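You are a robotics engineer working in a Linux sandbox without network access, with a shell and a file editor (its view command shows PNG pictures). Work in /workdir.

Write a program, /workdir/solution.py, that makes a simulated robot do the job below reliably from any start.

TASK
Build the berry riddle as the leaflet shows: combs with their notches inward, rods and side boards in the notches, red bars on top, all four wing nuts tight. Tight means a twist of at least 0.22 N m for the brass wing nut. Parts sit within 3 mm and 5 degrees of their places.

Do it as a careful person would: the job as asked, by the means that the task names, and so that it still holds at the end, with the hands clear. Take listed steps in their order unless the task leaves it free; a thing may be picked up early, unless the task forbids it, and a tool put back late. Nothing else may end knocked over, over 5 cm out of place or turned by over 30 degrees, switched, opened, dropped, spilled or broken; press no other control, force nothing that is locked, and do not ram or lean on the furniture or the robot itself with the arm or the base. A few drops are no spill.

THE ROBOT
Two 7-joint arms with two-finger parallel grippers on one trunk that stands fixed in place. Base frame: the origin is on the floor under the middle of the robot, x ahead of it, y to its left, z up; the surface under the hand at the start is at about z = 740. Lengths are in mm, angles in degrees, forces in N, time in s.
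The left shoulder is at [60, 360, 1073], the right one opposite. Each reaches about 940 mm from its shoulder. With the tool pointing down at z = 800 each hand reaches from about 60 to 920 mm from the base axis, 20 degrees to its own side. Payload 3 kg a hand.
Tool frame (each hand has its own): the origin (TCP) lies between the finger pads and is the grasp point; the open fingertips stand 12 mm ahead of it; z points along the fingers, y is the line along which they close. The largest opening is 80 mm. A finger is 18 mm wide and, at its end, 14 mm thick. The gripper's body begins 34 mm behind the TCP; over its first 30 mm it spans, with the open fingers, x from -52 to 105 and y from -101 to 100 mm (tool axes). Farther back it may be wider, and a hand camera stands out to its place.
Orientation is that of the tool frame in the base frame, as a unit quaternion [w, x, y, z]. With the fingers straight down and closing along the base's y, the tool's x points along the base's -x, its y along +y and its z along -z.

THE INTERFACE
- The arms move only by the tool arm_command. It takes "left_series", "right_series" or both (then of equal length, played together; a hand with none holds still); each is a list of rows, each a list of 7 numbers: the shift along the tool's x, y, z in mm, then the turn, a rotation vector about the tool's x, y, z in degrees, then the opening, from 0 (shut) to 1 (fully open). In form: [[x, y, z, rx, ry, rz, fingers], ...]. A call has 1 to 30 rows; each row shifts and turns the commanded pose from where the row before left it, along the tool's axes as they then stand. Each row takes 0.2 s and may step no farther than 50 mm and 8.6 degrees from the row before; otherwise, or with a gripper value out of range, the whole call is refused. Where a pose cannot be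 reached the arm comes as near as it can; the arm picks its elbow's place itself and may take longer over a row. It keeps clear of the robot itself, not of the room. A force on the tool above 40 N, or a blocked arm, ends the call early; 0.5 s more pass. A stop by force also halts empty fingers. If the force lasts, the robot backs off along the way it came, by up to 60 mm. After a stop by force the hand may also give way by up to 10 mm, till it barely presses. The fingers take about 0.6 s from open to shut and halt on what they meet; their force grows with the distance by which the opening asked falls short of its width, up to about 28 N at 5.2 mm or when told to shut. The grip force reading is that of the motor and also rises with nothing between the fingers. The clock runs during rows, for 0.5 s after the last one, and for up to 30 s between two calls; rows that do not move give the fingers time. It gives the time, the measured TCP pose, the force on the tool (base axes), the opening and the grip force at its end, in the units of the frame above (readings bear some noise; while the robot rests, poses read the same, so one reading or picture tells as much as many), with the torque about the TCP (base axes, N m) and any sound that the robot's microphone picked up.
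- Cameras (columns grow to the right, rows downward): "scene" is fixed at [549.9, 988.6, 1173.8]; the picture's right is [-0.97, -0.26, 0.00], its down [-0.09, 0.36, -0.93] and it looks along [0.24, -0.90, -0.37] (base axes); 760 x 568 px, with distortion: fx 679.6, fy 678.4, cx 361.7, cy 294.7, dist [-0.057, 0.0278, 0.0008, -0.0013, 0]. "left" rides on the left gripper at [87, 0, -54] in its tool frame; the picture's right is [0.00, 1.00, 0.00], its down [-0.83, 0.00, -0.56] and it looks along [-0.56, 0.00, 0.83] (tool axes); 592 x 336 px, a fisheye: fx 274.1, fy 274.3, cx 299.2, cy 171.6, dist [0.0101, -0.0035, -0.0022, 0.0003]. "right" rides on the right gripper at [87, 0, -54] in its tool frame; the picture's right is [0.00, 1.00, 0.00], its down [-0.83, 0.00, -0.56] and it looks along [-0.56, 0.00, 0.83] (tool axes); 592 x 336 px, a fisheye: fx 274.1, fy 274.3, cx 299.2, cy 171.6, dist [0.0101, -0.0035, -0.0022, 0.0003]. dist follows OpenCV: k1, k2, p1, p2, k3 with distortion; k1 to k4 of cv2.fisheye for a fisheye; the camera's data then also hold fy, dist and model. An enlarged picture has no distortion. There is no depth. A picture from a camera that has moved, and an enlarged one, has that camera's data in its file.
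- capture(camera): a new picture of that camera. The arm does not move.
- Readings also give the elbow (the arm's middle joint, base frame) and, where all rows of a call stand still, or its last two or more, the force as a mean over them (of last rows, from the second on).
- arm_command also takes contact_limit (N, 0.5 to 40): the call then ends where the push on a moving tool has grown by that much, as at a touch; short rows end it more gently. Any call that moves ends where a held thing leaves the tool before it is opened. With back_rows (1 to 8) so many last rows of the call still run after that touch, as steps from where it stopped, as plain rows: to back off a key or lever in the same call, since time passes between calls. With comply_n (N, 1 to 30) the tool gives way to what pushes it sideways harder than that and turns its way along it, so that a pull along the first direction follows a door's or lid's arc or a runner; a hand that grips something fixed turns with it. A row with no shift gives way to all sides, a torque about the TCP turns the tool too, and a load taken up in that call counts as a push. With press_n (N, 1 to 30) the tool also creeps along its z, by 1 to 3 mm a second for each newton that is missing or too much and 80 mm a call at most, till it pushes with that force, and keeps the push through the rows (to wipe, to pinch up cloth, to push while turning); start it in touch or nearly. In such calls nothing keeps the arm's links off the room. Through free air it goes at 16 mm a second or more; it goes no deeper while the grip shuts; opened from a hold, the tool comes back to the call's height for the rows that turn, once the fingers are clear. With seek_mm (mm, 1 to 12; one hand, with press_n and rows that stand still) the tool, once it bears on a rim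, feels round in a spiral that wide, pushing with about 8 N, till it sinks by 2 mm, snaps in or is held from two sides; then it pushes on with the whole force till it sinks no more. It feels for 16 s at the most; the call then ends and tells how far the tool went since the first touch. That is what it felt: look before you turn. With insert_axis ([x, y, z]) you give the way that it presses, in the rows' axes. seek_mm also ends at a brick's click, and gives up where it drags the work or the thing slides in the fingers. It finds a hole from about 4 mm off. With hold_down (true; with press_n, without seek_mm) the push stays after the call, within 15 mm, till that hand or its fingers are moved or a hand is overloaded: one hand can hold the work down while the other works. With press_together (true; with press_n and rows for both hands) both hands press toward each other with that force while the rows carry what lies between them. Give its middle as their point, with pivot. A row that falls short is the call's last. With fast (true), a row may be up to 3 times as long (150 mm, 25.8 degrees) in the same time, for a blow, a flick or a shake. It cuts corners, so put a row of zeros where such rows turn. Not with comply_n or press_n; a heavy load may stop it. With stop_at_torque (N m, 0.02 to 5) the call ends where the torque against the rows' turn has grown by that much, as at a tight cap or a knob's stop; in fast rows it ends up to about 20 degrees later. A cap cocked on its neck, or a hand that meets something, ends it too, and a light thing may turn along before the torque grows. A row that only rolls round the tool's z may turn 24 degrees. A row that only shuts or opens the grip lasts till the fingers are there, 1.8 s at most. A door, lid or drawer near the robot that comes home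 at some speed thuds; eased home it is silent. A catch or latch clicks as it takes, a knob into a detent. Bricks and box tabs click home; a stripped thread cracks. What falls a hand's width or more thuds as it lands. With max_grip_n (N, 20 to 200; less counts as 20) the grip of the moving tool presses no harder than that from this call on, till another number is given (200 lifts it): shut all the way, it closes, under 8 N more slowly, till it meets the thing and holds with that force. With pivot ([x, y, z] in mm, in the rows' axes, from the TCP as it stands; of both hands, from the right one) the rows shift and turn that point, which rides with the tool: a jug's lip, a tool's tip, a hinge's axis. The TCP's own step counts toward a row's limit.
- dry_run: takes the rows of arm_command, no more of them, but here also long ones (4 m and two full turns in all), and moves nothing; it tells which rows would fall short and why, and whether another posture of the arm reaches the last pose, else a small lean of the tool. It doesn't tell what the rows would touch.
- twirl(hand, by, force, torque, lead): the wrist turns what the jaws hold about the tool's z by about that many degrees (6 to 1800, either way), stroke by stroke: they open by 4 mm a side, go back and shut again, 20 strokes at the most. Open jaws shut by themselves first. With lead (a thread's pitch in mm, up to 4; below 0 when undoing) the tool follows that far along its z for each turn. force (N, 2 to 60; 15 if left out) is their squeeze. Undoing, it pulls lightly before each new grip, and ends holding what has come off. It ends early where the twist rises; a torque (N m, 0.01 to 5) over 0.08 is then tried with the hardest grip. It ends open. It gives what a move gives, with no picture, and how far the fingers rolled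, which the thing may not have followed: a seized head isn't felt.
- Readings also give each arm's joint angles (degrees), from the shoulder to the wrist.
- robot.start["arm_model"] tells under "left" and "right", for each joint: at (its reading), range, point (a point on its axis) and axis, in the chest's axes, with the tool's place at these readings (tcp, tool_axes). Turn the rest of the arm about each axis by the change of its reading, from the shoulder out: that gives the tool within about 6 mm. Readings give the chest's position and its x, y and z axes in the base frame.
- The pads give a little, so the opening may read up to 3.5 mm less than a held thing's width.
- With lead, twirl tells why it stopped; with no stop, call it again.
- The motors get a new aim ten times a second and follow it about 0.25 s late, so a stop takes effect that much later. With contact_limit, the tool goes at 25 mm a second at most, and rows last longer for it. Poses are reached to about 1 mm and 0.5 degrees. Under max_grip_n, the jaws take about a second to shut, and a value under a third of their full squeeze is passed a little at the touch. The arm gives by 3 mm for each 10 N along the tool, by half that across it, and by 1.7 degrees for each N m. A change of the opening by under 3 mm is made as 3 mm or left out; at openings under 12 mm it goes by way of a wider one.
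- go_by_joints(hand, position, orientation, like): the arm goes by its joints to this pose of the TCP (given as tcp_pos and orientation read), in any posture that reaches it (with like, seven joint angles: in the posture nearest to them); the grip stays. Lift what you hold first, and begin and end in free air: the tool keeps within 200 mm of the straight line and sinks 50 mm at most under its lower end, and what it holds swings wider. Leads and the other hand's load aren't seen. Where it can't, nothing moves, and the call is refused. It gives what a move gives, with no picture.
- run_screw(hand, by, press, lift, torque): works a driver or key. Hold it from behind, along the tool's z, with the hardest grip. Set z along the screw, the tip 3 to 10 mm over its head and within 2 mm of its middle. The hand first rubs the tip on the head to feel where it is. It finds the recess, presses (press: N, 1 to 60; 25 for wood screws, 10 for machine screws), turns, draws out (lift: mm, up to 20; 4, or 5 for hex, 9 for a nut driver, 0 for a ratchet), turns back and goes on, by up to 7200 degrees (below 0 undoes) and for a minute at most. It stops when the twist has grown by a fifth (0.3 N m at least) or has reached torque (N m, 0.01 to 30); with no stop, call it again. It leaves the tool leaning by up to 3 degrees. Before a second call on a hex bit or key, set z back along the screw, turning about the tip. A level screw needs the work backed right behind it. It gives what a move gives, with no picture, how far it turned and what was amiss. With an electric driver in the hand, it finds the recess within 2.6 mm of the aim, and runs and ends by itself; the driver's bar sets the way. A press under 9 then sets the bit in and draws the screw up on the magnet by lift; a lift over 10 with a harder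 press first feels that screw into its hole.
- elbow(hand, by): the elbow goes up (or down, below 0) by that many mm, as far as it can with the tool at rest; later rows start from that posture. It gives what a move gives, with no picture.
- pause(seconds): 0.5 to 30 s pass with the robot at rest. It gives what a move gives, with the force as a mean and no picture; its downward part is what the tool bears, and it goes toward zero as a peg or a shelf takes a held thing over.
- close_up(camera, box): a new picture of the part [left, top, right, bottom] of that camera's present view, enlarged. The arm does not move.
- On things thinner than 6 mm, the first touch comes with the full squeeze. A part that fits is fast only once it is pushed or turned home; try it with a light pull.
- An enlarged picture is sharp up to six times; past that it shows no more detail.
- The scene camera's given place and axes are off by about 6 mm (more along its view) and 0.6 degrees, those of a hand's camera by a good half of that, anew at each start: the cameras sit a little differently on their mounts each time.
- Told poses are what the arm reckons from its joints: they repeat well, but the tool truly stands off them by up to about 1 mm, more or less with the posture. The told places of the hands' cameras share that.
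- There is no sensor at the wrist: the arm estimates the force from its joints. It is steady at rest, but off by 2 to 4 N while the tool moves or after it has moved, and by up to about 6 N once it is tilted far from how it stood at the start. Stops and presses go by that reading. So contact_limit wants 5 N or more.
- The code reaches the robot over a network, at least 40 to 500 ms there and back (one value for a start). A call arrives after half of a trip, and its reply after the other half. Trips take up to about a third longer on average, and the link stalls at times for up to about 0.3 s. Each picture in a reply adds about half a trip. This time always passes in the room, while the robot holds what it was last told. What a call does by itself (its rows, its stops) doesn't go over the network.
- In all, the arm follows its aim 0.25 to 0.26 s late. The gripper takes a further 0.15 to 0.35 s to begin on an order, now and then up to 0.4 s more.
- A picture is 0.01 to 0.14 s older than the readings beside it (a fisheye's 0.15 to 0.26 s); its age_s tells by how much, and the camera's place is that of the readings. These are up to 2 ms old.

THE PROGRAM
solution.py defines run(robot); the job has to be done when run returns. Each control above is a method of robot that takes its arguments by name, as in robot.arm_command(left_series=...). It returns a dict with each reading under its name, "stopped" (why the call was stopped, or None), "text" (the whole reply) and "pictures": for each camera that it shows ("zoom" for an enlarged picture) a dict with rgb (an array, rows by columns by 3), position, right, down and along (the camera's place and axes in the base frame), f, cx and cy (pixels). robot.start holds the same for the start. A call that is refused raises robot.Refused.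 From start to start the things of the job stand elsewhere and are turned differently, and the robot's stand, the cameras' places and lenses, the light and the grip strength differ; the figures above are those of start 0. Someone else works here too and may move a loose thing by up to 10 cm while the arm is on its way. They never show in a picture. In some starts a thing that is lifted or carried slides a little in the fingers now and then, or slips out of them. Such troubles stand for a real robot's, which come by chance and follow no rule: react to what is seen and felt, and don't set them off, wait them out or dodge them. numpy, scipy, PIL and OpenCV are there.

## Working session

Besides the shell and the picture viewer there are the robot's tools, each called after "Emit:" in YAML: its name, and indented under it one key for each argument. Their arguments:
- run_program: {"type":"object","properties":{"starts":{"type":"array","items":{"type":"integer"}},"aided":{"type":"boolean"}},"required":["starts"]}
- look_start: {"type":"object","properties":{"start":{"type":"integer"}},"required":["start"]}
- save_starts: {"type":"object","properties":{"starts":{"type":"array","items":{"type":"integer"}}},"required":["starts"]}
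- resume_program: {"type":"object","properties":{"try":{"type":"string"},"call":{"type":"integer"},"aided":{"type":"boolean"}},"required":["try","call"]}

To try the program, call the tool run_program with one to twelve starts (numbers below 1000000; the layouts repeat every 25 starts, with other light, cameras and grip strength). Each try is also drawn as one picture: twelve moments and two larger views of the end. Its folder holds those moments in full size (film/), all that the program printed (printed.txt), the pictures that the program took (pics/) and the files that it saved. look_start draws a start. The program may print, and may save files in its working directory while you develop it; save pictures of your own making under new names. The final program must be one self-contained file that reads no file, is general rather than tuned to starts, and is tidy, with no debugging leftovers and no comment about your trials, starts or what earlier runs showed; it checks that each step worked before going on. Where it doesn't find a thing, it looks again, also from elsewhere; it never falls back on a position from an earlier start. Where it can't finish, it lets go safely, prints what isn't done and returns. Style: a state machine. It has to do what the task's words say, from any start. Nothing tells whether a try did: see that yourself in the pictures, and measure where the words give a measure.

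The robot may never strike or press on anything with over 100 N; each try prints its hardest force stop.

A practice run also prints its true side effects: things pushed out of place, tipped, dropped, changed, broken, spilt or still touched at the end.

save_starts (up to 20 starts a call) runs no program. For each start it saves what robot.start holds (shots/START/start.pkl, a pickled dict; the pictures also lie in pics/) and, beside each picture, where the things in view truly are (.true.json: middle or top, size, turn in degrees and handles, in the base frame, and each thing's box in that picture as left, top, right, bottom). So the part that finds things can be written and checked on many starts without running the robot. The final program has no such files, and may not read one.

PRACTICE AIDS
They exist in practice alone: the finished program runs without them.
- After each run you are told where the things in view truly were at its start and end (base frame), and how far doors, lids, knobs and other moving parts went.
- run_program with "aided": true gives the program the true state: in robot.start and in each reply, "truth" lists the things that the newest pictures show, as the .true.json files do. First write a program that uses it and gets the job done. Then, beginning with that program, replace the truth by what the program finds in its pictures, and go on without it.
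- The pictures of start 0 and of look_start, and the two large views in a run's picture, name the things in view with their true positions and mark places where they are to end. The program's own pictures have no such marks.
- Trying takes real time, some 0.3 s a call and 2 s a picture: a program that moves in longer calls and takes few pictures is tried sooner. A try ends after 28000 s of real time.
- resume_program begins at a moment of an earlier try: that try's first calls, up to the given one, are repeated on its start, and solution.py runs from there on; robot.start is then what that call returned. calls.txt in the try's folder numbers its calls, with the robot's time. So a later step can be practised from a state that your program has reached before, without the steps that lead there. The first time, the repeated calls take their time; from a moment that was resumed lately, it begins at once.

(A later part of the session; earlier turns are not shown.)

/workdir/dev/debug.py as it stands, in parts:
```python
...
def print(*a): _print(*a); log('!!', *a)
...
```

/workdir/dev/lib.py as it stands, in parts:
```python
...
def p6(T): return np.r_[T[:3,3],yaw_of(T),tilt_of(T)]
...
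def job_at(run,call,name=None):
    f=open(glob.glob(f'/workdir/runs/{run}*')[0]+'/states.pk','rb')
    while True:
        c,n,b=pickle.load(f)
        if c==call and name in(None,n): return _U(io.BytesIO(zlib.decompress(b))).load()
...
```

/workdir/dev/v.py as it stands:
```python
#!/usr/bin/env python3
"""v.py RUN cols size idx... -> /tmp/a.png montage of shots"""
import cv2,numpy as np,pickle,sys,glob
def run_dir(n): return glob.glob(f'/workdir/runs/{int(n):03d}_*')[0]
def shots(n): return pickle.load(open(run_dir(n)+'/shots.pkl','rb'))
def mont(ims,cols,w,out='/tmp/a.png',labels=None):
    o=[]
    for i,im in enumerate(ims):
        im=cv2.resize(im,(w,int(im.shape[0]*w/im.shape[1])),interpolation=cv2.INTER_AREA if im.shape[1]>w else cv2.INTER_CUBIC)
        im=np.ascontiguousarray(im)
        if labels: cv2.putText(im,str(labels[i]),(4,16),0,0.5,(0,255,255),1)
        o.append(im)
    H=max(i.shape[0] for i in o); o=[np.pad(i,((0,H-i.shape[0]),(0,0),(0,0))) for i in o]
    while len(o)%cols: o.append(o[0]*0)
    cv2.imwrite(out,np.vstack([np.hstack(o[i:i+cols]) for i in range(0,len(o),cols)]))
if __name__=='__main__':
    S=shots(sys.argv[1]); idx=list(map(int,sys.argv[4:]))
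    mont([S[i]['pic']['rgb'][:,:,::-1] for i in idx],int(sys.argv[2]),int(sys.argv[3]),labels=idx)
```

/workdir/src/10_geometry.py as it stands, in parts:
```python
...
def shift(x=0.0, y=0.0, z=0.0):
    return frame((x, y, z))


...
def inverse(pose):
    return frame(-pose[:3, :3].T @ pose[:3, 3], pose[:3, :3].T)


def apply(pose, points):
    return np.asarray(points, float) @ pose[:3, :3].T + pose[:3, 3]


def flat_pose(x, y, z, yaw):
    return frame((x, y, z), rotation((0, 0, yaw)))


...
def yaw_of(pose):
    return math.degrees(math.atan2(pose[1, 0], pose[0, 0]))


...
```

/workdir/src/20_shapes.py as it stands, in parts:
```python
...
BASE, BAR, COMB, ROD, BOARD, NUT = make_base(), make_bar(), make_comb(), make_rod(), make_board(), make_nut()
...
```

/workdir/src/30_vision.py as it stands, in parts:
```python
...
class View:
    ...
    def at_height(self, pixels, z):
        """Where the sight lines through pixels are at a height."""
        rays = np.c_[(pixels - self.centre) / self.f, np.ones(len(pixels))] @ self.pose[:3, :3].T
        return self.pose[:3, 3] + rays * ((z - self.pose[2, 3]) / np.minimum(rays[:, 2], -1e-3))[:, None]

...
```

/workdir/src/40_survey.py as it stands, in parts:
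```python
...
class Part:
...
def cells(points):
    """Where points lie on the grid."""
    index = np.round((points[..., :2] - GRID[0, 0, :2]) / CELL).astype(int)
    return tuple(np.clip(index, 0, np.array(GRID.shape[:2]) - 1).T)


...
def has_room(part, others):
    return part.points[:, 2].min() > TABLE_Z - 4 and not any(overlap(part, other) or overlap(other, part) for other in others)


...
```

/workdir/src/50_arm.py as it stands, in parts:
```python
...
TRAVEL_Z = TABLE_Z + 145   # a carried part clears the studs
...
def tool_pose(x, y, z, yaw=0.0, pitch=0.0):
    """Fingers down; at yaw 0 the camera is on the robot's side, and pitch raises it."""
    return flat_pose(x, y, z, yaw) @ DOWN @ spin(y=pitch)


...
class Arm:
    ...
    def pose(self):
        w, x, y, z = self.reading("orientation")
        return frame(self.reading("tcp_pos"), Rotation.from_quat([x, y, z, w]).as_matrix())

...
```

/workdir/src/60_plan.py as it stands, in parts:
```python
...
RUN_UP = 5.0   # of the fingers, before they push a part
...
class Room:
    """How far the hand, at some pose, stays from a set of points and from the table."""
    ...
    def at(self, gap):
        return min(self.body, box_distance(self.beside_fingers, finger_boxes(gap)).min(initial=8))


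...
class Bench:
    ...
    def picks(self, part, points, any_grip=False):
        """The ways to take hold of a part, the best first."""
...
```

```bash
cd /workdir; sed -n 1,480p src/70_states.py
```

```text
# ---------------------------------------------------------------- the job

class State(enum.Enum):
    CALIBRATE = enum.auto()
    SURVEY = enum.auto()
    SEARCH = enum.auto()
    CHOOSE = enum.auto()
    DRAW_BASE = enum.auto()
    SHOVE = enum.auto()
    PICK = enum.auto()
    HAND_OVER = enum.auto()
    PARK = enum.auto()
    APPROACH = enum.auto()
    AIM = enum.auto()
    ENTER = enum.auto()
    SEAT = enum.auto()
    CHECK = enum.auto()
    TIGHTEN = enum.auto()
    RECOVER = enum.auto()
    FINISH = enum.auto()


LOOK_Z, SEARCH_Z = TABLE_Z + 175, TABLE_Z + 230
MEETING = (680, 0, TRAVEL_Z + 20)   # where the hands pass a part over
MOST_SETBACKS, MOST_PARKINGS = 30, 30
GOOD_FIT = 0.5

# How far a part may lie from where it is thought to be: along its x, y, z and about them.
ON_TABLE = {BASE: [8, 8, 1, 0.2, 0.2, 2], COMB: [8, 5, 1, 0.3, 0.3, 2], BAR: [8, 5, 1, 0.3, 0.3, 2],
            BOARD: [14, 5, 1, 0.5, 0.3, 2], ROD: [16, 5, 5, 0, 2, 2], NUT: [5, 5, 1, 1, 1, 20]}
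# The same for a carried part, in the tool's axes.
IN_HAND = {COMB: [8, 1, 5, 1, 5, 0.5], BAR: [8, 1, 5, 1, 5, 0.5], BOARD: [8, 0.6, 5, 1, 5, 0.4],
           ROD: [8, 0.6, 5, 0, 5, 0.4], NUT: [2.5, 0.6, 3, 2, 10, 25]}
# Where the aim goes at each further attempt at a seat, along the tool's x and y.
FEELERS = [(0, 0), (0, 0), (1, 0), (-1, 0), (0, 0.7), (0, -0.7), (0, 0)]
NUT_FEELERS = [(0.75, 0), (1.4, 0), (0, 0), (0.75, 0.8), (0.75, -0.8), (-0.8, 0), (2.1, 0)]

PLAIN_TIP, PITCH = 5.5, 1.0   # a nut slides so far on to its stud before the thread takes it
TURNING_Z = TABLE_Z + 95.2    # the fingers hold the hub all the way down, and stay clear of the bar
WING_GAP = 47.0               # the open fingers pass round the wings
TIGHT = 0.33                  # N m: the 0.22 that is asked, and half as much again


class Job:
    def __init__(self, robot):
        readings, corrections = dict(robot.start), {"left": np.eye(4), "right": np.eye(4)}
        self.refused = robot.Refused
        self.arms = [Arm(robot, name, readings, corrections) for name in corrections]
        self.arm = self.arms[0]   # the one over the table
        self.bench = Bench(self.arms)
        self.uncalibrated = list(self.arms)
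        self.move = None          # the move under way
        self.held = None          # the carried part in the tool's frame
        self.origin = None        # where it was taken from
        self.attempts = 0         # at the present seat
        self.setbacks = 0
        self.surveys = 0          # since the last part was built in
        self.parkings = 0
        self.unsure = False       # of where the loose parts lie
        self.riddle_seen = True   # at the last look for it
        self.mishap = None        # where the hand was at the last setback
        self.unseen = []          # the parts that the last survey did not find again
        self.overview = None      # the survey, while parts are being searched for
        self.places = []          # where to search, along the table

    def step(self, state):
        try:
            return getattr(self, state.name.lower())()
        except (Setback, self.refused, ValueError, cv2.error) as setback:
            print(f"{state.name}: {setback}")
            self.setbacks += 1
            if state is State.FINISH:
                return None
            if self.setbacks > MOST_SETBACKS:
                return State.FINISH
            return State.CHOOSE if isinstance(setback, Misjudged) else State.RECOVER

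    # ------------------------------------------------------------ helpers

    def use(self, arm):
        """Only one hand is over the table at a time."""
        for other in self.arms:
            if other is not arm and distance(other.aim, other.home) > 20:
                other.travel(other.home, rest=0, tolerance=150)
        if arm and self.held is None and arm.wound_up():
            arm.unwind()
        self.arm = arm
        return arm

    def refit(self, part, views, reach):
        if part is self.bench.base:
            self.refit_riddle(views)
            return
        others, before = self.bench.solids(part), part.pose
        near = locate(views, part.shape, before, reach, others)
        far = locate(views, part.shape, before, np.multiply(reach, 3), others) if near.support < 0.7 else near
        strayed = far.support > near.support + 0.25
        found = reconsider(views, part.shape, far if strayed else near, others)
        if found.support < GOOD_FIT or found.points < 20:
            raise Setback(f"the {part.shape.name} is not where it was")
        part.pose = found.pose
        if strayed or np.linalg.norm(difference(before, found.pose)[3:]) > 40:
            raise Misjudged(f"the {part.shape.name} lies otherwise than it seemed to")

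    def riddle_points(self):
        return apply(self.bench.base.pose, corners(box(-130, 130, -96, 96, BASE_TOP, STUD_TOP)))

    def hover(self, place, z, yaw, back, aside):
        """Takes the camera over a place, or so far off, as nearly as the arm reaches."""
        arm, pose = self.arm, tool_pose(*place[:2, 3], z, yaw) @ shift(28 + back, aside)
        poses = [arm.nearer(pose, by) for by in range(0, 300, 10)]
        arm.travel(next((pose for pose in poses if arm.slack(pose) > 5), pose), tolerance=60)

    def overlook(self, yaw, back=0.0, aside=0.0):
        """A picture of the whole riddle."""
        self.hover(self.bench.base.pose, LOOK_Z, yaw, back, aside)
        return self.arm.look(self.riddle_points())

    def refit_riddle(self, views):
        """All that is built as one piece, then the combs, which have some play on their studs."""
        bench = self.bench
        others = [part.solid for part in bench.parts if part not in bench.riddle]
        found = locate(views, joined(bench.riddle), bench.base.pose, ON_TABLE[BASE], others)
        self.riddle_seen = found.support > GOOD_FIT and found.points > 60
        if not self.riddle_seen:
            raise Setback("the riddle is not where it was")
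        bench.set_base(found.pose)
        for comb in bench.open_combs():
            found = refine(views, COMB, comb.pose, comb.pose, [0.7, 0.7, 0.02, 0, 0, 0.3], bench.solids(comb))
            if found.support > GOOD_FIT:
                comb.pose = within_play(bench.place_of(bench.seat_of(comb)), found.pose)

    def watch_neighbours(self, view, centre):
        """Someone may have moved one of the things that lie near."""
        for part in self.bench.loose:
            if part is not self.move.part and len(around(part.points, centre, 130)):
                share = colour_share([view], "table", (part.shape.cores, part.pose), self.bench.solids(part))
                if share is not None and share > 0.6:
                    raise Setback(f"a {part.shape.name} has been moved")

    def measure_held(self, view):
        """Finds where the carried part is in the fingers, down which it may have slid; tells whether it is seen there."""
        part, found = self.move.part, Fit(None)
        for slide, widen in [(slide, 1) for slide in (0, 7, 14, 21)] + [(0, [3, 1, 3, 1, 3, 1])]:
            if found.support < 0.7:
                reach = reach_in(self.held, np.multiply(IN_HAND[part.shape], widen))
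                other = fit([view], part.shape, view.tool @ shift(z=slide) @ self.held, reach)
                found = other if other.support > found.support + 0.05 and other.points > 20 else found
        if found.support < (0.3 if part.shape is NUT else 0.45):
            return False
        part.pose = unrolled(found.pose) if part.shape is ROD else found.pose
        self.held = inverse(view.tool) @ part.pose
        return True

    def demand_held(self, view):
        if not self.measure_held(view):
            raise Setback(f"the {self.move.part.shape.name} is not seen in the fingers")

    def held_points(self):
        """The stretch of the carried part that the hand's camera can see."""
        points = apply(self.held, self.move.part.shape.skin)
        return apply(self.arm.pose, points[(points[:, 0] > -20) & (points[:, 0] < 115)])

    def seat_pose(self):
        """Where the carried part is to end, the way round that it is carried."""
        return self.bench.place_of(self.move.seat, self.move.goal)

    def tool_for(self, goal):
        """The tool's pose that brings the carried part to a goal."""
        return goal @ inverse(self.held)

    def setting_down(self, goal):
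        """The same on the table, which the fingers have to clear; a slight tilt in them rights itself there."""
        tool, planned = self.tool_for(goal), goal @ self.move.grasp
        lean = math.radians(np.linalg.norm(difference(planned, tool)[3:]))
        if lean * self.move.part.shape.spine[-1, 0] < 4 or self.arm.slack(tool) < 2:
            tool = frame(tool[:3, 3], planned[:3, :3])
        return raised(tool, max(0.0, TABLE_Z - apply(tool, corners(finger_boxes(self.arm.gap)))[:, 2].min()))

    def let_go(self):
        arm = self.arm
        arm.open(arm.gap + RELEASE_GAP + 1)
        self.held = None
        arm.demand(arm.go(raised(arm.aim, 24), stride=8, rest=0))

    # ------------------------------------------------------------ looking round

    def calibrate(self):
        """Finds how a hand's camera sits, by looking at the base from several sides."""
        arm, bench = self.use(self.uncalibrated[0]), self.bench
        for x, y in ((720, 60), (700, 250), (620, -60)):
            arm.travel(tool_pose(x, y * arm.side, TABLE_Z + 290), gap=FULL_GAP)
            views = [arm.look(corners(box(560, 1000, -230, 230, TABLE_Z, TABLE_Z)))]
            found = Survey(views).find({BASE: 1}, [])
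            if found:
                break
        else:
            raise Setback("the base is not seen")
        bench.base = found[0]
        centre = shift(min(bench.base.pose[0, 3], 820), np.clip(bench.base.pose[1, 3], -30, 30), TABLE_Z)
        for x, y, z, yaw, pitch in ((-80, 80, 260, 75, 0), (-70, 60, 170, 0, 0), (-60, 110, 210, -90, 0), (-30, 110, 190, -170, 20)):
            arm.travel(centre @ tool_pose(x, y * arm.side, z, yaw * arm.side, pitch))
            views.append(arm.look(self.riddle_points()))
        fits = [fit([view], BASE, bench.base.pose, [14, 14, 7, 2, 2, 2]) for view in views]
        if min(found.support for found in fits) < GOOD_FIT:
            raise Setback("the base is not seen well from all sides")
        bench.base.pose, error = calibrate_camera(views, BASE, flat_pose(*bench.base.pose[:2, 3], TABLE_Z, yaw_of(bench.base.pose)), fits)
        if error > 1.5:
            raise Setback("the views of the base do not agree")
        self.uncalibrated.pop(0)
        return State.CALIBRATE if self.uncalibrated else State.SURVEY

    def survey(self):
        """Looks over the whole table; each further survey in a row does so from other places."""
        bench, views = self.bench, []
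        x, y, z = ((690, 0, 330), (650, 50, 290), (720, -40, 360))[self.surveys % 3]
        self.surveys, self.unsure = self.surveys + 1, False
        for arm in sorted(self.arms, key=lambda arm: arm is not self.arm):
            self.use(arm)
            for ahead, middle in ((45, 110), (-45, 380)):
                arm.travel(tool_pose(x + ahead * arm.side, (middle + y) * arm.side, TABLE_Z + z), gap=FULL_GAP)
                views.append(arm.look(corners(box(540, 1000, middle - 230, middle + 230, TABLE_Z, TABLE_Z)) * [1, arm.side, 1]))
        self.overview, earlier, bench.loose = Survey(views), bench.loose + self.unseen, []
        found = seek(views, joined(bench.riddle), bench.base.pose)
        if found.support > GOOD_FIT and (len(bench.built) == 1 or distance(found.pose, bench.base.pose) > 2):
            bench.set_base(found.pose)
        bench.take_note(self.overview.find(bench.missing(), bench.built, earlier))
        self.unseen = [part for part in earlier if part.shape in bench.missing()
                       and not any(alike(part.pose, other.pose) for other in bench.loose)]
        self.places = [] if self.mishap is None else [np.clip(self.mishap[1, 3], -500, 500)]
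        if self.surveys > 1:
            self.places += [0, 280, -280, 500, -500]
        return self.look_further()

    def search(self):
        """Looks closely at one stretch of the table, from four sides, for the parts that the survey has not found."""
        bench, y, views = self.bench, self.places.pop(0), []
        arm = self.use(self.arms[int(y < 0)])
        for back, aside in ((-40, 80), (80, 50), (80, -50), (-40, -80)):
            self.hover(shift(755, y), SEARCH_Z, 0, back, aside)
            views.append(arm.look(corners(box(580, 930, y - 190, y + 190, TABLE_Z, TABLE_Z + 30))))
        for shape in sorted(bench.missing().elements(), key=(BAR, COMB, BOARD, ROD, NUT).index):
            if self.lacks_parts():
                bench.take_note(Search(views, shape, bench.parts, self.overview.inner & ~self.overview.leaflet).find())
        return self.look_further()

    def lacks_parts(self):
        """Whether a part is missing, unless a fallen one may be hiding it."""
        return self.bench.missing() and not (self.surveys < 3 and any(part.astray for part in self.bench.loose))

    def look_further(self):
        bench, lacking = self.bench, self.lacks_parts()
        if lacking and self.places:
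            return State.SEARCH
        bench.take_in(self.overview)
        self.overview = None
        return State.SURVEY if lacking and self.surveys < 2 else State.CHOOSE

    def lies_home(self, part, seat, views):
        """Whether the views show a part at its seat rather than riding on something; its pose follows what they show."""
        place, others = self.bench.place_of(seat, part.pose), self.bench.solids(part)
        home = refine(views, part.shape, part.pose, place, [1, 0.7, 0.05, 0.2, 0.02, 0.3], others)
        if home.support < 0.75 and (seat.part or home.support > GOOD_FIT):
            free = fit(views, part.shape, raised(place, 7), [4, 2, 7, 2, 3, 1], others=others)
            ends = part.shape.boxes[:, 1, 0].max() * np.array([X, -X])
            if free.support > home.support + 0.08:
                if (np.abs(apply(inverse(place) @ free.pose, ends) - ends) > [3, 2.5, 4.5]).any():
                    return False
                home.support = free.support
        part.pose = within_play(place, home.pose)
        return home.support > GOOD_FIT

    def check(self):
        """Looks the riddle over from two sides, and notes which seats are filled."""
        bench, yaw = self.bench, heading(self.use(self.arm).aim)
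        yaw += 90 * self.surveys - wrap(yaw - yaw_of(bench.base.pose), 90)
        views = [self.overlook(yaw, 30 * side, 55 * side) for side in (-1, 1)]
        self.refit_riddle(views)
        for seat in bench.open_seats():
            if seat.part or self.unsure:
                part = seat.part or Part(seat.shape, bench.place_of(seat))
                home = self.lies_home(part, seat, views)
                if seat.part and not home:
                    print(f"CHECK: a {seat.shape.name} does not lie home")
                    self.setbacks, self.unsure = self.setbacks + 1, True
                seat.part = part if home else None
        for seat in bench.next_seats():
            if seat.shape is NUT and self.unsure:   # one may have slipped on to its stud
                found = fit_on_stud(views, raised(bench.place_of(seat), ENTRY[NUT] - PLAIN_TIP))
                seat.part = Part(NUT, found.pose) if found.support > 0.6 else None
        return State.SURVEY if self.unsure and bench.next_seats() else State.CHOOSE

    def choose(self):
        """Plans the next move."""
        bench = self.bench
        if bench.site is None:
            bench.choose_site()
        strays = sorted((part for part in bench.loose if part.astray), key=lambda part: -part.points[:, 2].max())
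        if strays:
            return self.rescue(strays)
        way = difference(bench.site, bench.base.pose)
        if np.linalg.norm(way[:2]) > (10 if len(bench.built) == 1 else 25) or abs(way[5]) > 8:
            return self.clear_way()
        seats = bench.next_seats()
        for seat in bench.seats:
            if seat.shape is NUT and seat.part and not seat.tight:
                arm = max(self.arms, key=lambda arm: arm.slack(tool_pose(*seat.part.pose[:3, 3])) + 20 * (arm is self.arm))
                self.move = Move(0, arm, seat.part, None, GRIPS[NUT][0], WING_GAP, seat=seat)
                return State.TIGHTEN
        if not seats:
            return State.FINISH
        self.move = bench.plan_build(seats)
        if self.move:
            return State.PICK
        due = [part for part in bench.loose if part.shape is seats[0].shape]
        return self.make_room([(part, seats[0]) for part in due] + [(part, None) for part in bench.neighbours(due)])

    def rescue(self, strays):
        """What has toppled, or rides on something, is put right before all else."""
        self.unsure, self.mishap = True, strays[0].pose
        self.move = self.bench.plan_righting(strays[0]) if self.parkings < MOST_PARKINGS else None
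        if self.move:
            self.parkings += 1
            return State.PICK
        return self.make_room([(part, None) for part in strays + self.bench.neighbours(strays)])

    def clear_way(self):
        """The far studs are out of reach where the base stands, so it is drawn nearer; what is in its way goes aside first."""
        bench = self.bench
        bench.choose_site()
        blockers, _ = bench.in_the_way(bench.site)
        aside = [(part, None) for part in dict.fromkeys(bench.cramped_nuts() + blockers)]
        if self.plan_parking(aside, bench.base_sweep(bench.site)):
            return State.PICK
        if blockers:
            return self.stuck("the base's way cannot be cleared")
        self.move = bench.plan_drag(bench.site)
        if not self.move and len(bench.built) > 1:
            bench.site = bench.base.pose
            return State.CHOOSE
        return State.DRAW_BASE if self.move else self.stuck("the base cannot be gripped")

    def plan_parking(self, choices, keep_clear=()):
        """Takes up the first of these parts that can be moved to where it serves its seat; tells whether there is one."""
        for part, seat in choices if self.parkings < MOST_PARKINGS else []:
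            for target in [seat] if seat else self.bench.seats_by_need(part):
                self.move = self.bench.plan_park(part, target, keep_clear)
                if self.move:
                    self.parkings += 1
                    return True
        return False

    def make_room(self, choices):
        """Moves one of these parts; where none can be gripped, it shifts the riddle away from one or pushes one along."""
        bench, parts = self.bench, [part for part, _ in choices]
        if self.plan_parking(choices):
            return State.PICK
        if self.parkings < MOST_PARKINGS:
            self.parkings += 1
            site = bench.site_away_from(parts)
            self.move = site is not None and bench.plan_drag(site)
            if self.move:
                bench.site = site
                return State.DRAW_BASE
            self.move = bench.plan_shove(parts)
            if self.move:
                return State.SHOVE
        return self.stuck("no way is found to fetch the next part")

    def stuck(self, reason):
        print(reason)
        return State.RECOVER if self.surveys < 4 else State.FINISH

    # ------------------------------------------------------------ moving things on the table

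    def reach_for(self):
        """Looks at the part from above and from close by, and brings the fingers down to it."""
        move, arm, part = self.move, self.use(self.move.arm), self.move.part
        arm.travel(move.lifted, gap=move.gap)
        view = arm.look(np.concatenate([part.points, apply(move.tool, corners(box(-90, 90, -90, 90, 0, 0)))]))
        self.refit(part, [view], ON_TABLE[part.shape])
        self.watch_neighbours(view, move.tool)
        arm.demand(arm.go(move.lifted, at_height(move.tool, max(move.tool[2, 3] + 32, TABLE_Z + 58)), stride=30))
        view = arm.look(around(part.points, move.tool @ shift(x=30), 110 if part.shape is BASE else 75), margin=25)
        self.refit(part, [view], np.array(ON_TABLE[part.shape]) / 2)
        over = at_height(move.tool, arm.aim[2, 3])
        arm.demand(arm.go(over))
        arm.align(over, max(0.5, (move.gap - move.grip.width) / 6))
        stopped = arm.sink(arm.pose[2, 3] - move.tool[2, 3], 5, limit=7)
        if arm.pose[2, 3] > move.tool[2, 3] + 2:
            arm.demand(stopped)

    def take_hold(self):
        """Grips the part, and tells where it lies in the tool's frame."""
        move = self.move
        self.reach_for()
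        if not move.arm.shut(move.grip.width):
            raise Setback(f"the fingers did not shut on the {move.part.shape.name}")
        return centred(inverse(move.arm.pose) @ move.part.pose, move.grasp)

    def shove(self):
        """Pushes a part along its length with the shut fingers."""
        move, arm = self.move, self.move.arm
        way = distance(move.part.pose, move.goal)
        self.reach_for()
        arm.demand(arm.go(arm.aim @ shift(way + RUN_UP), stride=4, contact_limit=10))
        arm.demand(arm.go(arm.aim @ shift(-3), raised(arm.aim @ shift(-3), 30), stride=8, rest=0))
        move.part.pose, self.surveys = move.goal, 0
        return State.SURVEY

    def draw_base(self):
        arm, bench = self.move.arm, self.bench
        in_hand = self.take_hold()
        way = [base.pose @ inverse(in_hand) for base in bench.base_sweep(bench.site)[1:]]
        arm.demand(arm.go(*way, stride=8, contact_limit=25))
        bench.set_base(arm.pose @ in_hand)
        self.let_go()
        self.refit_riddle([self.overlook(heading(arm.aim))])
        return State.SURVEY

    def pick(self):
        move, arm = self.move, self.move.arm
        self.held = self.take_hold()
        self.origin, self.attempts = move.part.pose, 0
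        arm.demand(arm.go(raised(arm.aim, 16), stride=4, rest=0))
        arm.travel(at_height(arm.aim, move.lifted[2, 3]))
        self.measure_held(arm.look(self.held_points()))
        return State.APPROACH if move.seat else State.HAND_OVER if move.onward else State.PARK

    def hand_over(self):
        """Both hands lean to their own sides, a quarter turn apart, and the other one takes the part by its far end."""
        giver, part, onward = self.arm, self.move.part, self.move.onward
        taker, lean = onward.arm, part.shape.rolled((self.move.roll + onward.roll) / 2)
        giver.travel(min((self.tool_for(flat_pose(*MEETING, yaw) @ lean) for yaw in (0, 180)), key=lambda tool: tool[1, 2] * giver.side))
        self.demand_held(giver.look(self.held_points()))
        tool, back = part.pose @ onward.grasp, shift(z=-50)
        taker.travel(shift(y=120 * taker.side) @ tool @ back, gap=onward.gap)
        taken = not (taker.go(tool @ back, stride=25) or taker.go(tool, stride=5, contact_limit=8)) and taker.shut(onward.grip.width)
        leaver = giver if taken else taker
        if taken:
            self.arm, self.move, self.origin = taker, onward, onward.goal
            self.held = centred(inverse(taker.pose) @ part.pose, onward.grasp)
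        leaver.open(min(leaver.gap + 16, FULL_GAP))
        leaver.demand(leaver.go(leaver.aim @ back, shift(y=120 * leaver.side) @ leaver.aim @ back, stride=20, rest=0))
        self.use(self.arm)
        if not taken:
            raise Setback(f"the {taker.name} hand did not get hold of the {part.shape.name}")
        return State.PARK

    def park(self):
        """Sets the carried part down on the table. If it touches too early, it has slid in the fingers or something is there."""
        move, arm, part = self.move, self.arm, self.move.part
        arm.travel(at_height(self.setting_down(move.goal), TRAVEL_Z))
        seen = self.measure_held(arm.look(self.held_points()))
        tool = self.setting_down(move.goal)
        arm.demand(arm.go(at_height(tool, TRAVEL_Z), raised(tool, 48), stride=30, rest=0))
        arm.sink(48.4, 5, limit=6)
        part.pose = move.goal
        if seen and arm.pose[2, 3] > tool[2, 3] + 4:
            self.attempts += 1
            if self.attempts % 2:
                return State.PARK
            self.bench.free[cells(part.points)] = False
            raise Setback(f"the {part.shape.name} met something over the table")
        self.let_go()
        self.surveys = 0
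        if self.unsure:
            return State.RECOVER
        arm.travel(at_height(arm.aim, TRAVEL_Z))
        self.refit(part, [arm.look(part.points)], ON_TABLE[part.shape])
        return State.CHOOSE

    # ------------------------------------------------------------ building in

    def approach(self):
        """Carries the part over the riddle, and measures that."""
        view = self.overlook(heading(self.tool_for(self.seat_pose())))
        self.move.part.pose = view.tool @ self.held
        self.refit_riddle([view])
        return State.AIM
```

```bash
cd /workdir; cat > /tmp/b.py <<'EOF'
from lib import *
import itertools
j=job_at('035_start96',255,'CHOOSE'); b=j.bench
for p in b.loose: print(p.shape.name if hasattr(p.shape,'name') else p.shape, p6(p.pose), p.astray)
print([ (s.part is not None) for s in b.seats])
parts=[p for p in b.loose if p.shape is ROD]
for by, part, way in itertools.product((30, 45, 60), parts, (0, 180)):
    line, others = flat_pose(*part.pose[:3, 3], yaw_of(part.pose) + way), b.others(part)
    own, points = apply(inverse(line), part.points), b.points(others)
    end = own[own[:, 0] < own[:, 0].min() + 8]
    moved = Part(part.shape, shift(*by * line[:3, 0]) @ part.pose)
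    res=[]
    for aside, arm in itertools.product((0, -6, 6, -11, 11), b.arms):
        tool = line @ tool_pose(end[:, 0].min() - 9 - RUN_UP, end[:, 1].mean() + aside, end[:, 2].min() + 14.2, 180)
        sweep = [tool @ shift(x) for x in np.linspace(0, by + RUN_UP, 4)]
        space = min(Room(pose, points).at(0) for pose in sweep)
        res.append((aside,arm.name[0],round(space,1),round(min(map(arm.slack, [*sweep, at_height(tool, TRAVEL_Z + 45)])))))
    print(by,p6(part.pose),way,'free',b.free[cells(apply(line, (own[:, 0].max() + by + 10) * X))],'room',has_room(moved, others),'picks',len(b.picks(moved, points, any_grip=True)),len(b.picks(part, points, any_grip=True)),[r for r in res if r[3]>0])
EOF
./py /tmp/b.py
```

```text
bar [ 845.86 -295.53  740.    176.69    0.  ] False
bar [ 828.07 -397.4   740.01   18.18    0.  ] False
rod [769.14 221.38 758.03   0.03   0.  ] False
rod [769.19 182.57 758.04  -0.     0.  ] False
board [ 730.76 -472.03  740.     -0.06    0.  ] False
rod [769.28 262.45 758.02  -0.     0.  ] False
board [ 819.41 -111.57  740.01   90.08    0.  ] False
rod [750.77 501.06 746.     0.54   0.  ] False
rod [775.15 328.72 764.19 177.97   0.06] True
rod [769.39 344.66 758.01   0.03   0.  ] False
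nut [ 694.16 -336.75  740.    156.08    0.  ] False
nut [ 626.83 -203.93  740.    157.14    0.  ] False
nut [ 634.14 -311.59  740.     -2.32    0.  ] False
nut [ 682.53 -241.46  740.    159.23    0.  ] False
[True, True, True, False, False, False, False, False, False, False, False, False, False, False, False, False, False]
30 [769.14 221.38 758.03   0.03   0.  ] 0 free True room True picks 31 57 [(0, 'l', np.float64(-1.8), 34), (-6, 'l', np.float64(-1.8), 34), (6, 'l', np.float64(2.5), 33), (-11, 'l', np.float64(-1.8), 35), (11, 'l', np.float64(6.4), 33)]
30 [769.14 221.38 758.03   0.03   0.  ] 180 free True room True picks 48 57 []
30 [769.19 182.57 758.04  -0.     0.  ] 0 free True room True picks 27 54 [(0, 'l', np.float64(-1.8), 37), (-6, 'l', np.float64(-1.8), 38), (6, 'l', np.float64(-1.8), 37), (-11, 'l', np.float64(-1.8), 38), (11, 'l', np.float64(-1.8), 36)]
30 [769.19 182.57 758.04  -0.     0.  ] 180 free True room True picks 52 54 []
30 [769.28 262.45 758.02  -0.     0.  ] 0 free True room True picks 95 111 [(0, 'l', np.float64(6.2), 30), (-6, 'l', np.float64(6.2), 31), (6, 'l', np.float64(6.2), 30), (-11, 'l', np.float64(6.2), 31), (11, 'l', np.float64(6.2), 29)]
30 [769.28 262.45 758.02  -0.     0.  ] 180 free True room True picks 115 111 []
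30 [750.77 501.06 746.     0.54   0.  ] 0 free True room True picks 128 149 [(0, 'l', np.float64(8.0), 7), (-6, 'l', np.float64(8.0), 8), (6, 'l', np.float64(8.0), 7), (-11, 'l', np.float64(8.0), 8), (11, 'l', np.float64(8.0), 6)]
30 [750.77 501.06 746.     0.54   0.  ] 180 free True room True picks 165 149 []
30 [775.15 328.72 764.19 177.97   0.06] 0 free True room True picks 6 0 []
30 [775.15 328.72 764.19 177.97   0.06] 180 free True room True picks 0 0 [(0, 'l', np.float64(-3.7), 22), (-6, 'l', np.float64(-2.9), 22), (6, 'l', np.float64(-3.7), 21), (-11, 'l', np.float64(2.1), 23), (11, 'l', np.float64(-3.7), 20)]
30 [769.39 344.66 758.01   0.03   0.  ] 0 free True room True picks 0 0 [(0, 'l', np.float64(-6.1), 22), (-6, 'l', np.float64(-5.5), 23), (6, 'l', np.float64(-2.7), 22), (-11, 'l', np.float64(-6.8), 24), (11, 'l', np.float64(2.3), 21)]
30 [769.39 344.66 758.01   0.03   0.  ] 180 free True room True picks 8 0 []
45 [769.14 221.38 758.03   0.03   0.  ] 0 free True room True picks 21 57 [(0, 'l', np.float64(-2.0), 34), (-6, 'l', np.float64(-2.0), 34), (6, 'l', np.float64(-2.0), 33), (-11, 'l', np.float64(-2.0), 35), (11, 'l', np.float64(-2.0), 33)]
45 [769.14 221.38 758.03   0.03   0.  ] 180 free True room True picks 56 57 []
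45 [769.19 182.57 758.04  -0.     0.  ] 0 free True room True picks 17 54 [(0, 'l', np.float64(-2.0), 37), (-6, 'l', np.float64(-2.0), 37), (6, 'l', np.float64(-2.0), 36), (-11, 'l', np.float64(-2.0), 38), (11, 'l', np.float64(-2.0), 36)]
45 [769.19 182.57 758.04  -0.     0.  ] 180 free True room True picks 62 54 []
45 [769.28 262.45 758.02  -0.     0.  ] 0 free True room True picks 88 111 [(0, 'l', np.float64(-2.0), 30), (-6, 'l', np.float64(-2.0), 30), (6, 'l', np.float64(-2.0), 29), (-11, 'l', np.float64(-2.0), 31), (11, 'l', np.float64(-2.0), 29)]
45 [769.28 262.45 758.02  -0.     0.  ] 180 free True room True picks 127 111 []
45 [750.77 501.06 746.     0.54   0.  ] 0 free True room True picks 122 149 [(0, 'l', np.float64(8.0), 7), (-6, 'l', np.float64(8.0), 8), (6, 'l', np.float64(8.0), 7), (-11, 'l', np.float64(8.0), 8), (11, 'l', np.float64(8.0), 6)]
45 [750.77 501.06 746.     0.54   0.  ] 180 free True room True picks 168 149 []
45 [775.15 328.72 764.19 177.97   0.06] 0 free True room True picks 8 0 []
45 [775.15 328.72 764.19 177.97   0.06] 180 free True room True picks 0 0 [(0, 'l', np.float64(-3.7), 22), (-6, 'l', np.float64(-2.7), 22), (6, 'l', np.float64(-3.7), 21), (-11, 'l', np.float64(2.1), 23), (11, 'l', np.float64(-3.7), 20)]
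45 [769.39 344.66 758.01   0.03   0.  ] 0 free True room True picks 0 0 [(0, 'l', np.float64(-6.6), 22), (-6, 'l', np.float64(-5.5), 23), (6, 'l', np.float64(-2.7), 22), (-11, 'l', np.float64(-6.9), 23), (11, 'l', np.float64(-2.0), 21)]
45 [769.39 344.66 758.01   0.03   0.  ] 180 free True room True picks 10 0 []
60 [769.14 221.38 758.03   0.03   0.  ] 0 free True room True picks 28 57 [(0, 'l', np.float64(-2.0), 33), (-6, 'l', np.float64(-2.0), 34), (6, 'l', np.float64(-2.0), 33), (-11, 'l', np.float64(-2.0), 34), (11, 'l', np.float64(-2.0), 32)]
60 [769.14 221.38 758.03   0.03   0.  ] 180 free True room True picks 64 57 []
60 [769.19 182.57 758.04  -0.     0.  ] 0 free True room True picks 23 54 [(0, 'l', np.float64(-2.0), 37), (-6, 'l', np.float64(-2.0), 37), (6, 'l', np.float64(-2.0), 36), (-11, 'l', np.float64(-2.0), 37), (11, 'l', np.float64(-2.0), 36)]
60 [769.19 182.57 758.04  -0.     0.  ] 180 free True room True picks 74 54 []
60 [769.28 262.45 758.02  -0.     0.  ] 0 free True room True picks 88 111 [(0, 'l', np.float64(-2.0), 30), (-6, 'l', np.float64(-2.0), 30), (6, 'l', np.float64(-2.0), 29), (-11, 'l', np.float64(-2.0), 31), (11, 'l', np.float64(-2.0), 29)]
60 [769.28 262.45 758.02  -0.     0.  ] 180 free True room True picks 145 111 []
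60 [750.77 501.06 746.     0.54   0.  ] 0 free True room True picks 106 149 [(0, 'l', np.float64(8.0), 7), (-6, 'l', np.float64(8.0), 8), (6, 'l', np.float64(8.0), 7), (-11, 'l', np.float64(8.0), 8), (11, 'l', np.float64(8.0), 6)]
60 [750.77 501.06 746.     0.54   0.  ] 180 free False room True picks 168 149 []
60 [775.15 328.72 764.19 177.97   0.06] 0 free True room True picks 11 0 []
60 [775.15 328.72 764.19 177.97   0.06] 180 free True room True picks 0 0 [(0, 'l', np.float64(-3.7), 22), (-6, 'l', np.float64(-2.5), 22), (6, 'l', np.float64(-3.7), 21), (-11, 'l', np.float64(2.1), 22), (11, 'l', np.float64(-3.7), 20)]
60 [769.39 344.66 758.01   0.03   0.  ] 0 free True room True picks 0 0 [(0, 'l', np.float64(-6.9), 22), (-6, 'l', np.float64(-5.5), 23), (6, 'l', np.float64(-2.7), 22), (-11, 'l', np.float64(-6.9), 23), (11, 'l', np.float64(-2.0), 21)]
60 [769.39 344.66 758.01   0.03   0.  ] 180 free True room True picks 18 0 []
```

```bash
cd /workdir; grep -n "class Part" -A42 src/*.py | cut -d- -f3- | head -70; grep -n "def has_room" -A12 src/*.py | cut -d- -f3-; cat dev/debug.py; cat dev/r.py
```

```text
src/40_survey.py:22:class Part:
    def __init__(self, shape, pose):
        self.shape, self.pose = shape, pose

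    @property
    def solid(self):
        return self.shape.boxes, self.pose

    @property
    def points(self):
        return apply(self.pose, self.shape.skin)

    @property
    def astray(self):
        """Whether it has toppled, or rides on something."""
        return laid_level(self.shape, self.pose) is None


def joined(parts):
    """Parts that sit squarely on the first of them, as one shape in its frame."""
    shape = Shape("riddle", None, 0)
    for part in parts:
        place = inverse(parts[0].pose) @ part.pose
        place[:3, :3] = place[:3, :3].round()
        edges, rounds = part.shape.edges[::2 if part.shape is BASE else 3] @ place[:3, :3].T, part.shape.rounds[::6]
        shape.add_edges(edges[:, 0] + place[:3, 3], *edges[:, 1:].transpose(1, 0, 2))
        shape.rounds = np.r_[shape.rounds, np.c_[apply(place, rounds[:, :3]), rounds[:, 3:6] @ place[:3, :3].T, rounds[:, 6]]]
        shape.cores = np.r_[shape.cores, np.sort(apply(place, part.shape.cores), axis=1)]
    return shape


def cells(points):
    """Where points lie on the grid."""
    index = np.round((points[..., :2] - GRID[0, 0, :2]) / CELL).astype(int)
    return tuple(np.clip(index, 0, np.array(GRID.shape[:2]) - 1).T)


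def laid_level(shape, pose):
    """The pose lying level on the table, or a rod's on the rack; None where it is far from that."""
    heights = TABLE_Z + ROD_RADIUS + np.array([0, RACK_HEIGHT]) if shape is ROD else [TABLE_Z]
    z = min(heights, key=lambda height: abs(height - pose[2, 3]))
    level = abs(pose[2, 0]) < 0.05 and tilt_of(pose) < 8 or shape is NUT and tilt_of(pose) < 25
    return flat_pose(*pose[:2, 3], z, yaw_of(pose)) if level and abs(z - pose[2, 3]) < 4.5 else None
src/40_survey.py:260:def has_room(part, others):
    return part.points[:, 2].min() > TABLE_Z - 4 and not any(overlap(part, other) or overlap(other, part) for other in others)


def rests(part, others):
    """Whether the table, the rack or the other parts bear a part on both sides of its middle."""
    points = part.points
    borne = points[:, 2] < TABLE_Z + RACK_HEIGHT + 5
    for other in others:
        borne |= box_distance(apply(inverse(other.pose), points), other.shape.boxes) < 6
    along = part.shape.skin[borne, 0]
    return along.min(initial=99) < 20 and along.max(initial=-99) > -20



# ================================================================ dev hooks
import pickle as _pk, os as _os, time as _time, traceback as _tb
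RESUME = None
np.set_printoptions(precision=2, suppress=True, linewidth=220)
_LOG = open('log.txt', 'w', buffering=1); _G = dict(calls=0, views=0, t=0.0)
_print = print
def log(*a): _print(*a, file=_LOG)
def print(*a): _print(*a); log('!!', *a)
def _p(T): return np.r_[T[:3, 3], yaw_of(T), tilt_of(T)] if T is not None else None
class _Proxy:
    def __init__(self, r): self._r = r; self.start = r.start; self.Refused = r.Refused
    def __getattr__(self, n):
        def f(**k):
            _G['calls'] += 1; r = getattr(self._r, n)(**k); _G['t'] = r.get('time', _G['t'])
            if r.get('stopped'): log('    stop c%d' % _G['calls'], r['stopped'][:200])
            if 'ound' in r.get('text', '') and n != 'close_up':
                log('    snd c%d' % _G['calls'], [l for l in r['text'].split('\n') if 'ound' in l])
            if 'truth' in r: _G['truth'] = r['truth']
            return r
        return f
_SH = {s.name: s for s in (BASE, BAR, COMB, ROD, BOARD, NUT, STUD)}
class _P(_pk.Pickler):
    def persistent_id(self, o):
        if isinstance(o, Shape): return ('shape', o.name)
        if isinstance(o, _Proxy): return ('robot', 0)
        if o is _G['robot'].Refused: return ('refused', 0)
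        if isinstance(o, type) and o.__name__ in globals() and globals()[o.__name__] is o: return ('cls', o.__name__)
    def reducer_override(self, o):
        if type(o).__name__ in globals() and globals()[type(o).__name__] is type(o) and not isinstance(o, enum.Enum) and type(o).__name__ != 'Rotation':
            return (object.__new__, (type(o),), o.__dict__)
        return NotImplemented
class _U(_pk.Unpickler):
    def persistent_load(self, i): return _SH[i[1]] if i[0] == 'shape' else _G['robot'] if i[0] == 'robot' else _G['robot'].Refused if i[0] == 'refused' else globals()[i[1]]
_look = Arm.look
def _look2(self, *a, **k):
    v = _look(self, *a, **k); _G['views'] += 1; v.n = _G['views']; j = _G['job']
    d = {k: x for k, x in v.__dict__.items() if k not in ('lab', 'rgb')}; d['png'] = cv2.imencode('.jpg', v.rgb, [1, 97, cv2.IMWRITE_JPEG_SAMPLING_FACTOR, cv2.IMWRITE_JPEG_SAMPLING_FACTOR_444])[1]
    d['parts'] = [(p.shape.name, p.pose) for p in j.bench.parts if p]; d['held'] = j.held; d['state'] = _G['state']
    d['part'] = j.move and j.move.part.shape.name; d['truth'] = _G.get('truth'); d['call'] = _G['calls']
    _pk.dump(d, _G['vf']); _G['vf'].flush(); return v
Arm.look = _look2
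def _wrap(name):
    f = globals()[name]
    def g(views, shape, pose, *a, **k):
        _G['d'] = _G.get('d', 0) + 1
        try: r = f(views, shape, pose, *a, **k)
        finally: _G['d'] -= 1
        if not _G['d'] and not _G.get('quiet'): log('    %s v%d %s s%.2f n%d' % (name, views[0].n, shape.name, r.support, r.points), difference(pose, r.pose))
        if not _G['d'] and not _G.get('quiet'): _pk.dump((views[0].n, shape.name, r.pose), _G['vf'])
        return r
    globals()[name] = g
_wrap('fit'); _wrap('refine')
_find = Survey.find
def _find2(self, *a):
    _G['quiet'] = 1; r = _find(self, *a); _G['quiet'] = 0
    log('    found', len(r), '; '.join('%s %.0f %.0f %.0f y%.0f t%.0f' % (p.shape.name, *_p(p.pose)) for p in sorted(r, key=lambda p: not p.astray))); return r
Survey.find = _find2
_align = Arm.align
def _align2(self, goal, *a):
    c = _G['calls']; e = difference(goal, self.pose); _align(self, goal, *a); log('    align', e, '->', difference(goal, self.pose), _G['calls'] - c)
Arm.align = _align2
_sink = Arm.sink
def _sink2(self, by, *a, **k):
    g = raised(self.aim, -by); r = _sink(self, by, *a, **k); log('    sink %.1f' % by, difference(g, self.pose), 'F', self.force); return r
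Arm.sink = _sink2
_shut = Arm.shut
def _shut2(self, g):
    r = _shut(self, g)
    if _G['state'] != 'TIGHTEN' or not r: log('    shut %.1f -> %.1f' % (g, self.gap))
    return r
Arm.shut = _shut2
_turn = Job.turn_nut
def _turn2(self, *a, **k):
    r = _turn(self, *a, **k); m = self.arm; log('    turn', a[1], _p(m.pose)[:3], 'h%.0f' % heading(m.pose), 'F', m.force, 'T', m.twist, 'gap', m.gap, r, 't%.0f' % _G['t']); return r
Job.turn_nut = _turn2
_open = Arm.open
def _open2(self, g):
    t = self.twist; _open(self, g)
    if _G['state'] == 'TIGHTEN' and g: log('    opened: twist', t, '->', self.twist)
Arm.open = _open2
def run(robot):
    _G['robot'] = _Proxy(robot); _G['vf'] = open('views.pk', 'wb'); sf = open('states.pk', 'wb'); t0 = _time.time()
    if RESUME:
        f = open(RESUME[0] + '/states.pk', 'rb'); _G['calls'] = RESUME[1]
        while True:
            c, name, blob = _pk.load(f)
            if c == RESUME[1] and (len(RESUME) < 3 or name == RESUME[2]): break
        import io, zlib; job = _U(io.BytesIO(zlib.decompress(blob))).load(); state = State[name]
        for a in job.arms: a.__dict__.setdefault('cast', None)
        if 'patch_job' in globals(): patch_job(job)
    else: job, state = Job(_G['robot']), State.CALIBRATE
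    _G['job'] = job
    while state:
        import io, zlib; b = io.BytesIO(); _P(b).dump(job); _pk.dump((_G['calls'], state.name, zlib.compress(b.getvalue(), 1)), sf); sf.flush()
        m = job.move; _G['state'] = state.name
        log('%s c%d t%.0f r%.0f' % (state.name, _G['calls'], _G['t'], _time.time() - t0), *(['%s %s at' % (m.arm.name, m.part.shape.name), _p(m.part.pose), 'to', _p(m.goal), 'grasp', inverse(m.grasp)[:3, 3], 'gap', m.gap, 'short', m.short, 'roll', m.roll] if state.name in ('PICK', 'DRAW_BASE') else []))
        try: state = job.step(state)
        except Exception: log(_tb.format_exc()); raise
    log('END c%d t%.0f r%.0f' % (_G['calls'], _G['t'], _time.time() - t0), job.arms[0].corrections and {k: difference(np.eye(4), v) for k, v in job.arms[0].corrections.items()})
def _quiet(cls, name):
    f = getattr(cls, name) if cls else globals()[name]
    def g(*a):
        q = _G.get('quiet'); _G['quiet'] = 1; t = _time.time(); r = f(*a); _G['quiet'] = q
        if cls: log('    search v%d %s %.0fs' % (a[0].views[0].n, a[0].shape.name, _time.time() - t), [(_p(p.pose), round(roll_of(p.pose))) for p in r])
        elif not q and r is not a[2]: log('    reconsider v%d s%.2f -> s%.2f' % (a[0][0].n, a[2].support, r.support), _p(r.pose))
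        return r
    setattr(cls, name, g) if cls else globals().update({name: g})
_quiet(Search, 'find'); _quiet(None, 'reconsider')
_unwind = Arm.unwind
def _unwind2(self):
    q = self.reading('joint angles'); t = _G['t']; _unwind(self); log('    unwind', self.name, q, '->', self.reading('joint angles'), difference(self.home, self.pose), 't%.0f' % (_G['t'] - t))
Arm.unwind = _unwind2
RESUME=('/workdir/runs/026_start15', 91, 'CHOOSE')
def patch_job(job):
    job.__dict__.update(unseen=[], mishap=None, overview=None, places=[])
    a=job.arms[0]; job.use(a); log(a.readings['text'])
    for p in (tool_pose(700,100,900), tool_pose(750,400,1070), a.home, tool_pose(700,-100,900,-90), a.home, tool_pose(700,100,900,90), tool_pose(750,400,1070),tool_pose(750,300,900)):
        a.travel(p); log(difference(p,a.pose), a.reading('joint angles'))
    job.step=lambda s: None
```

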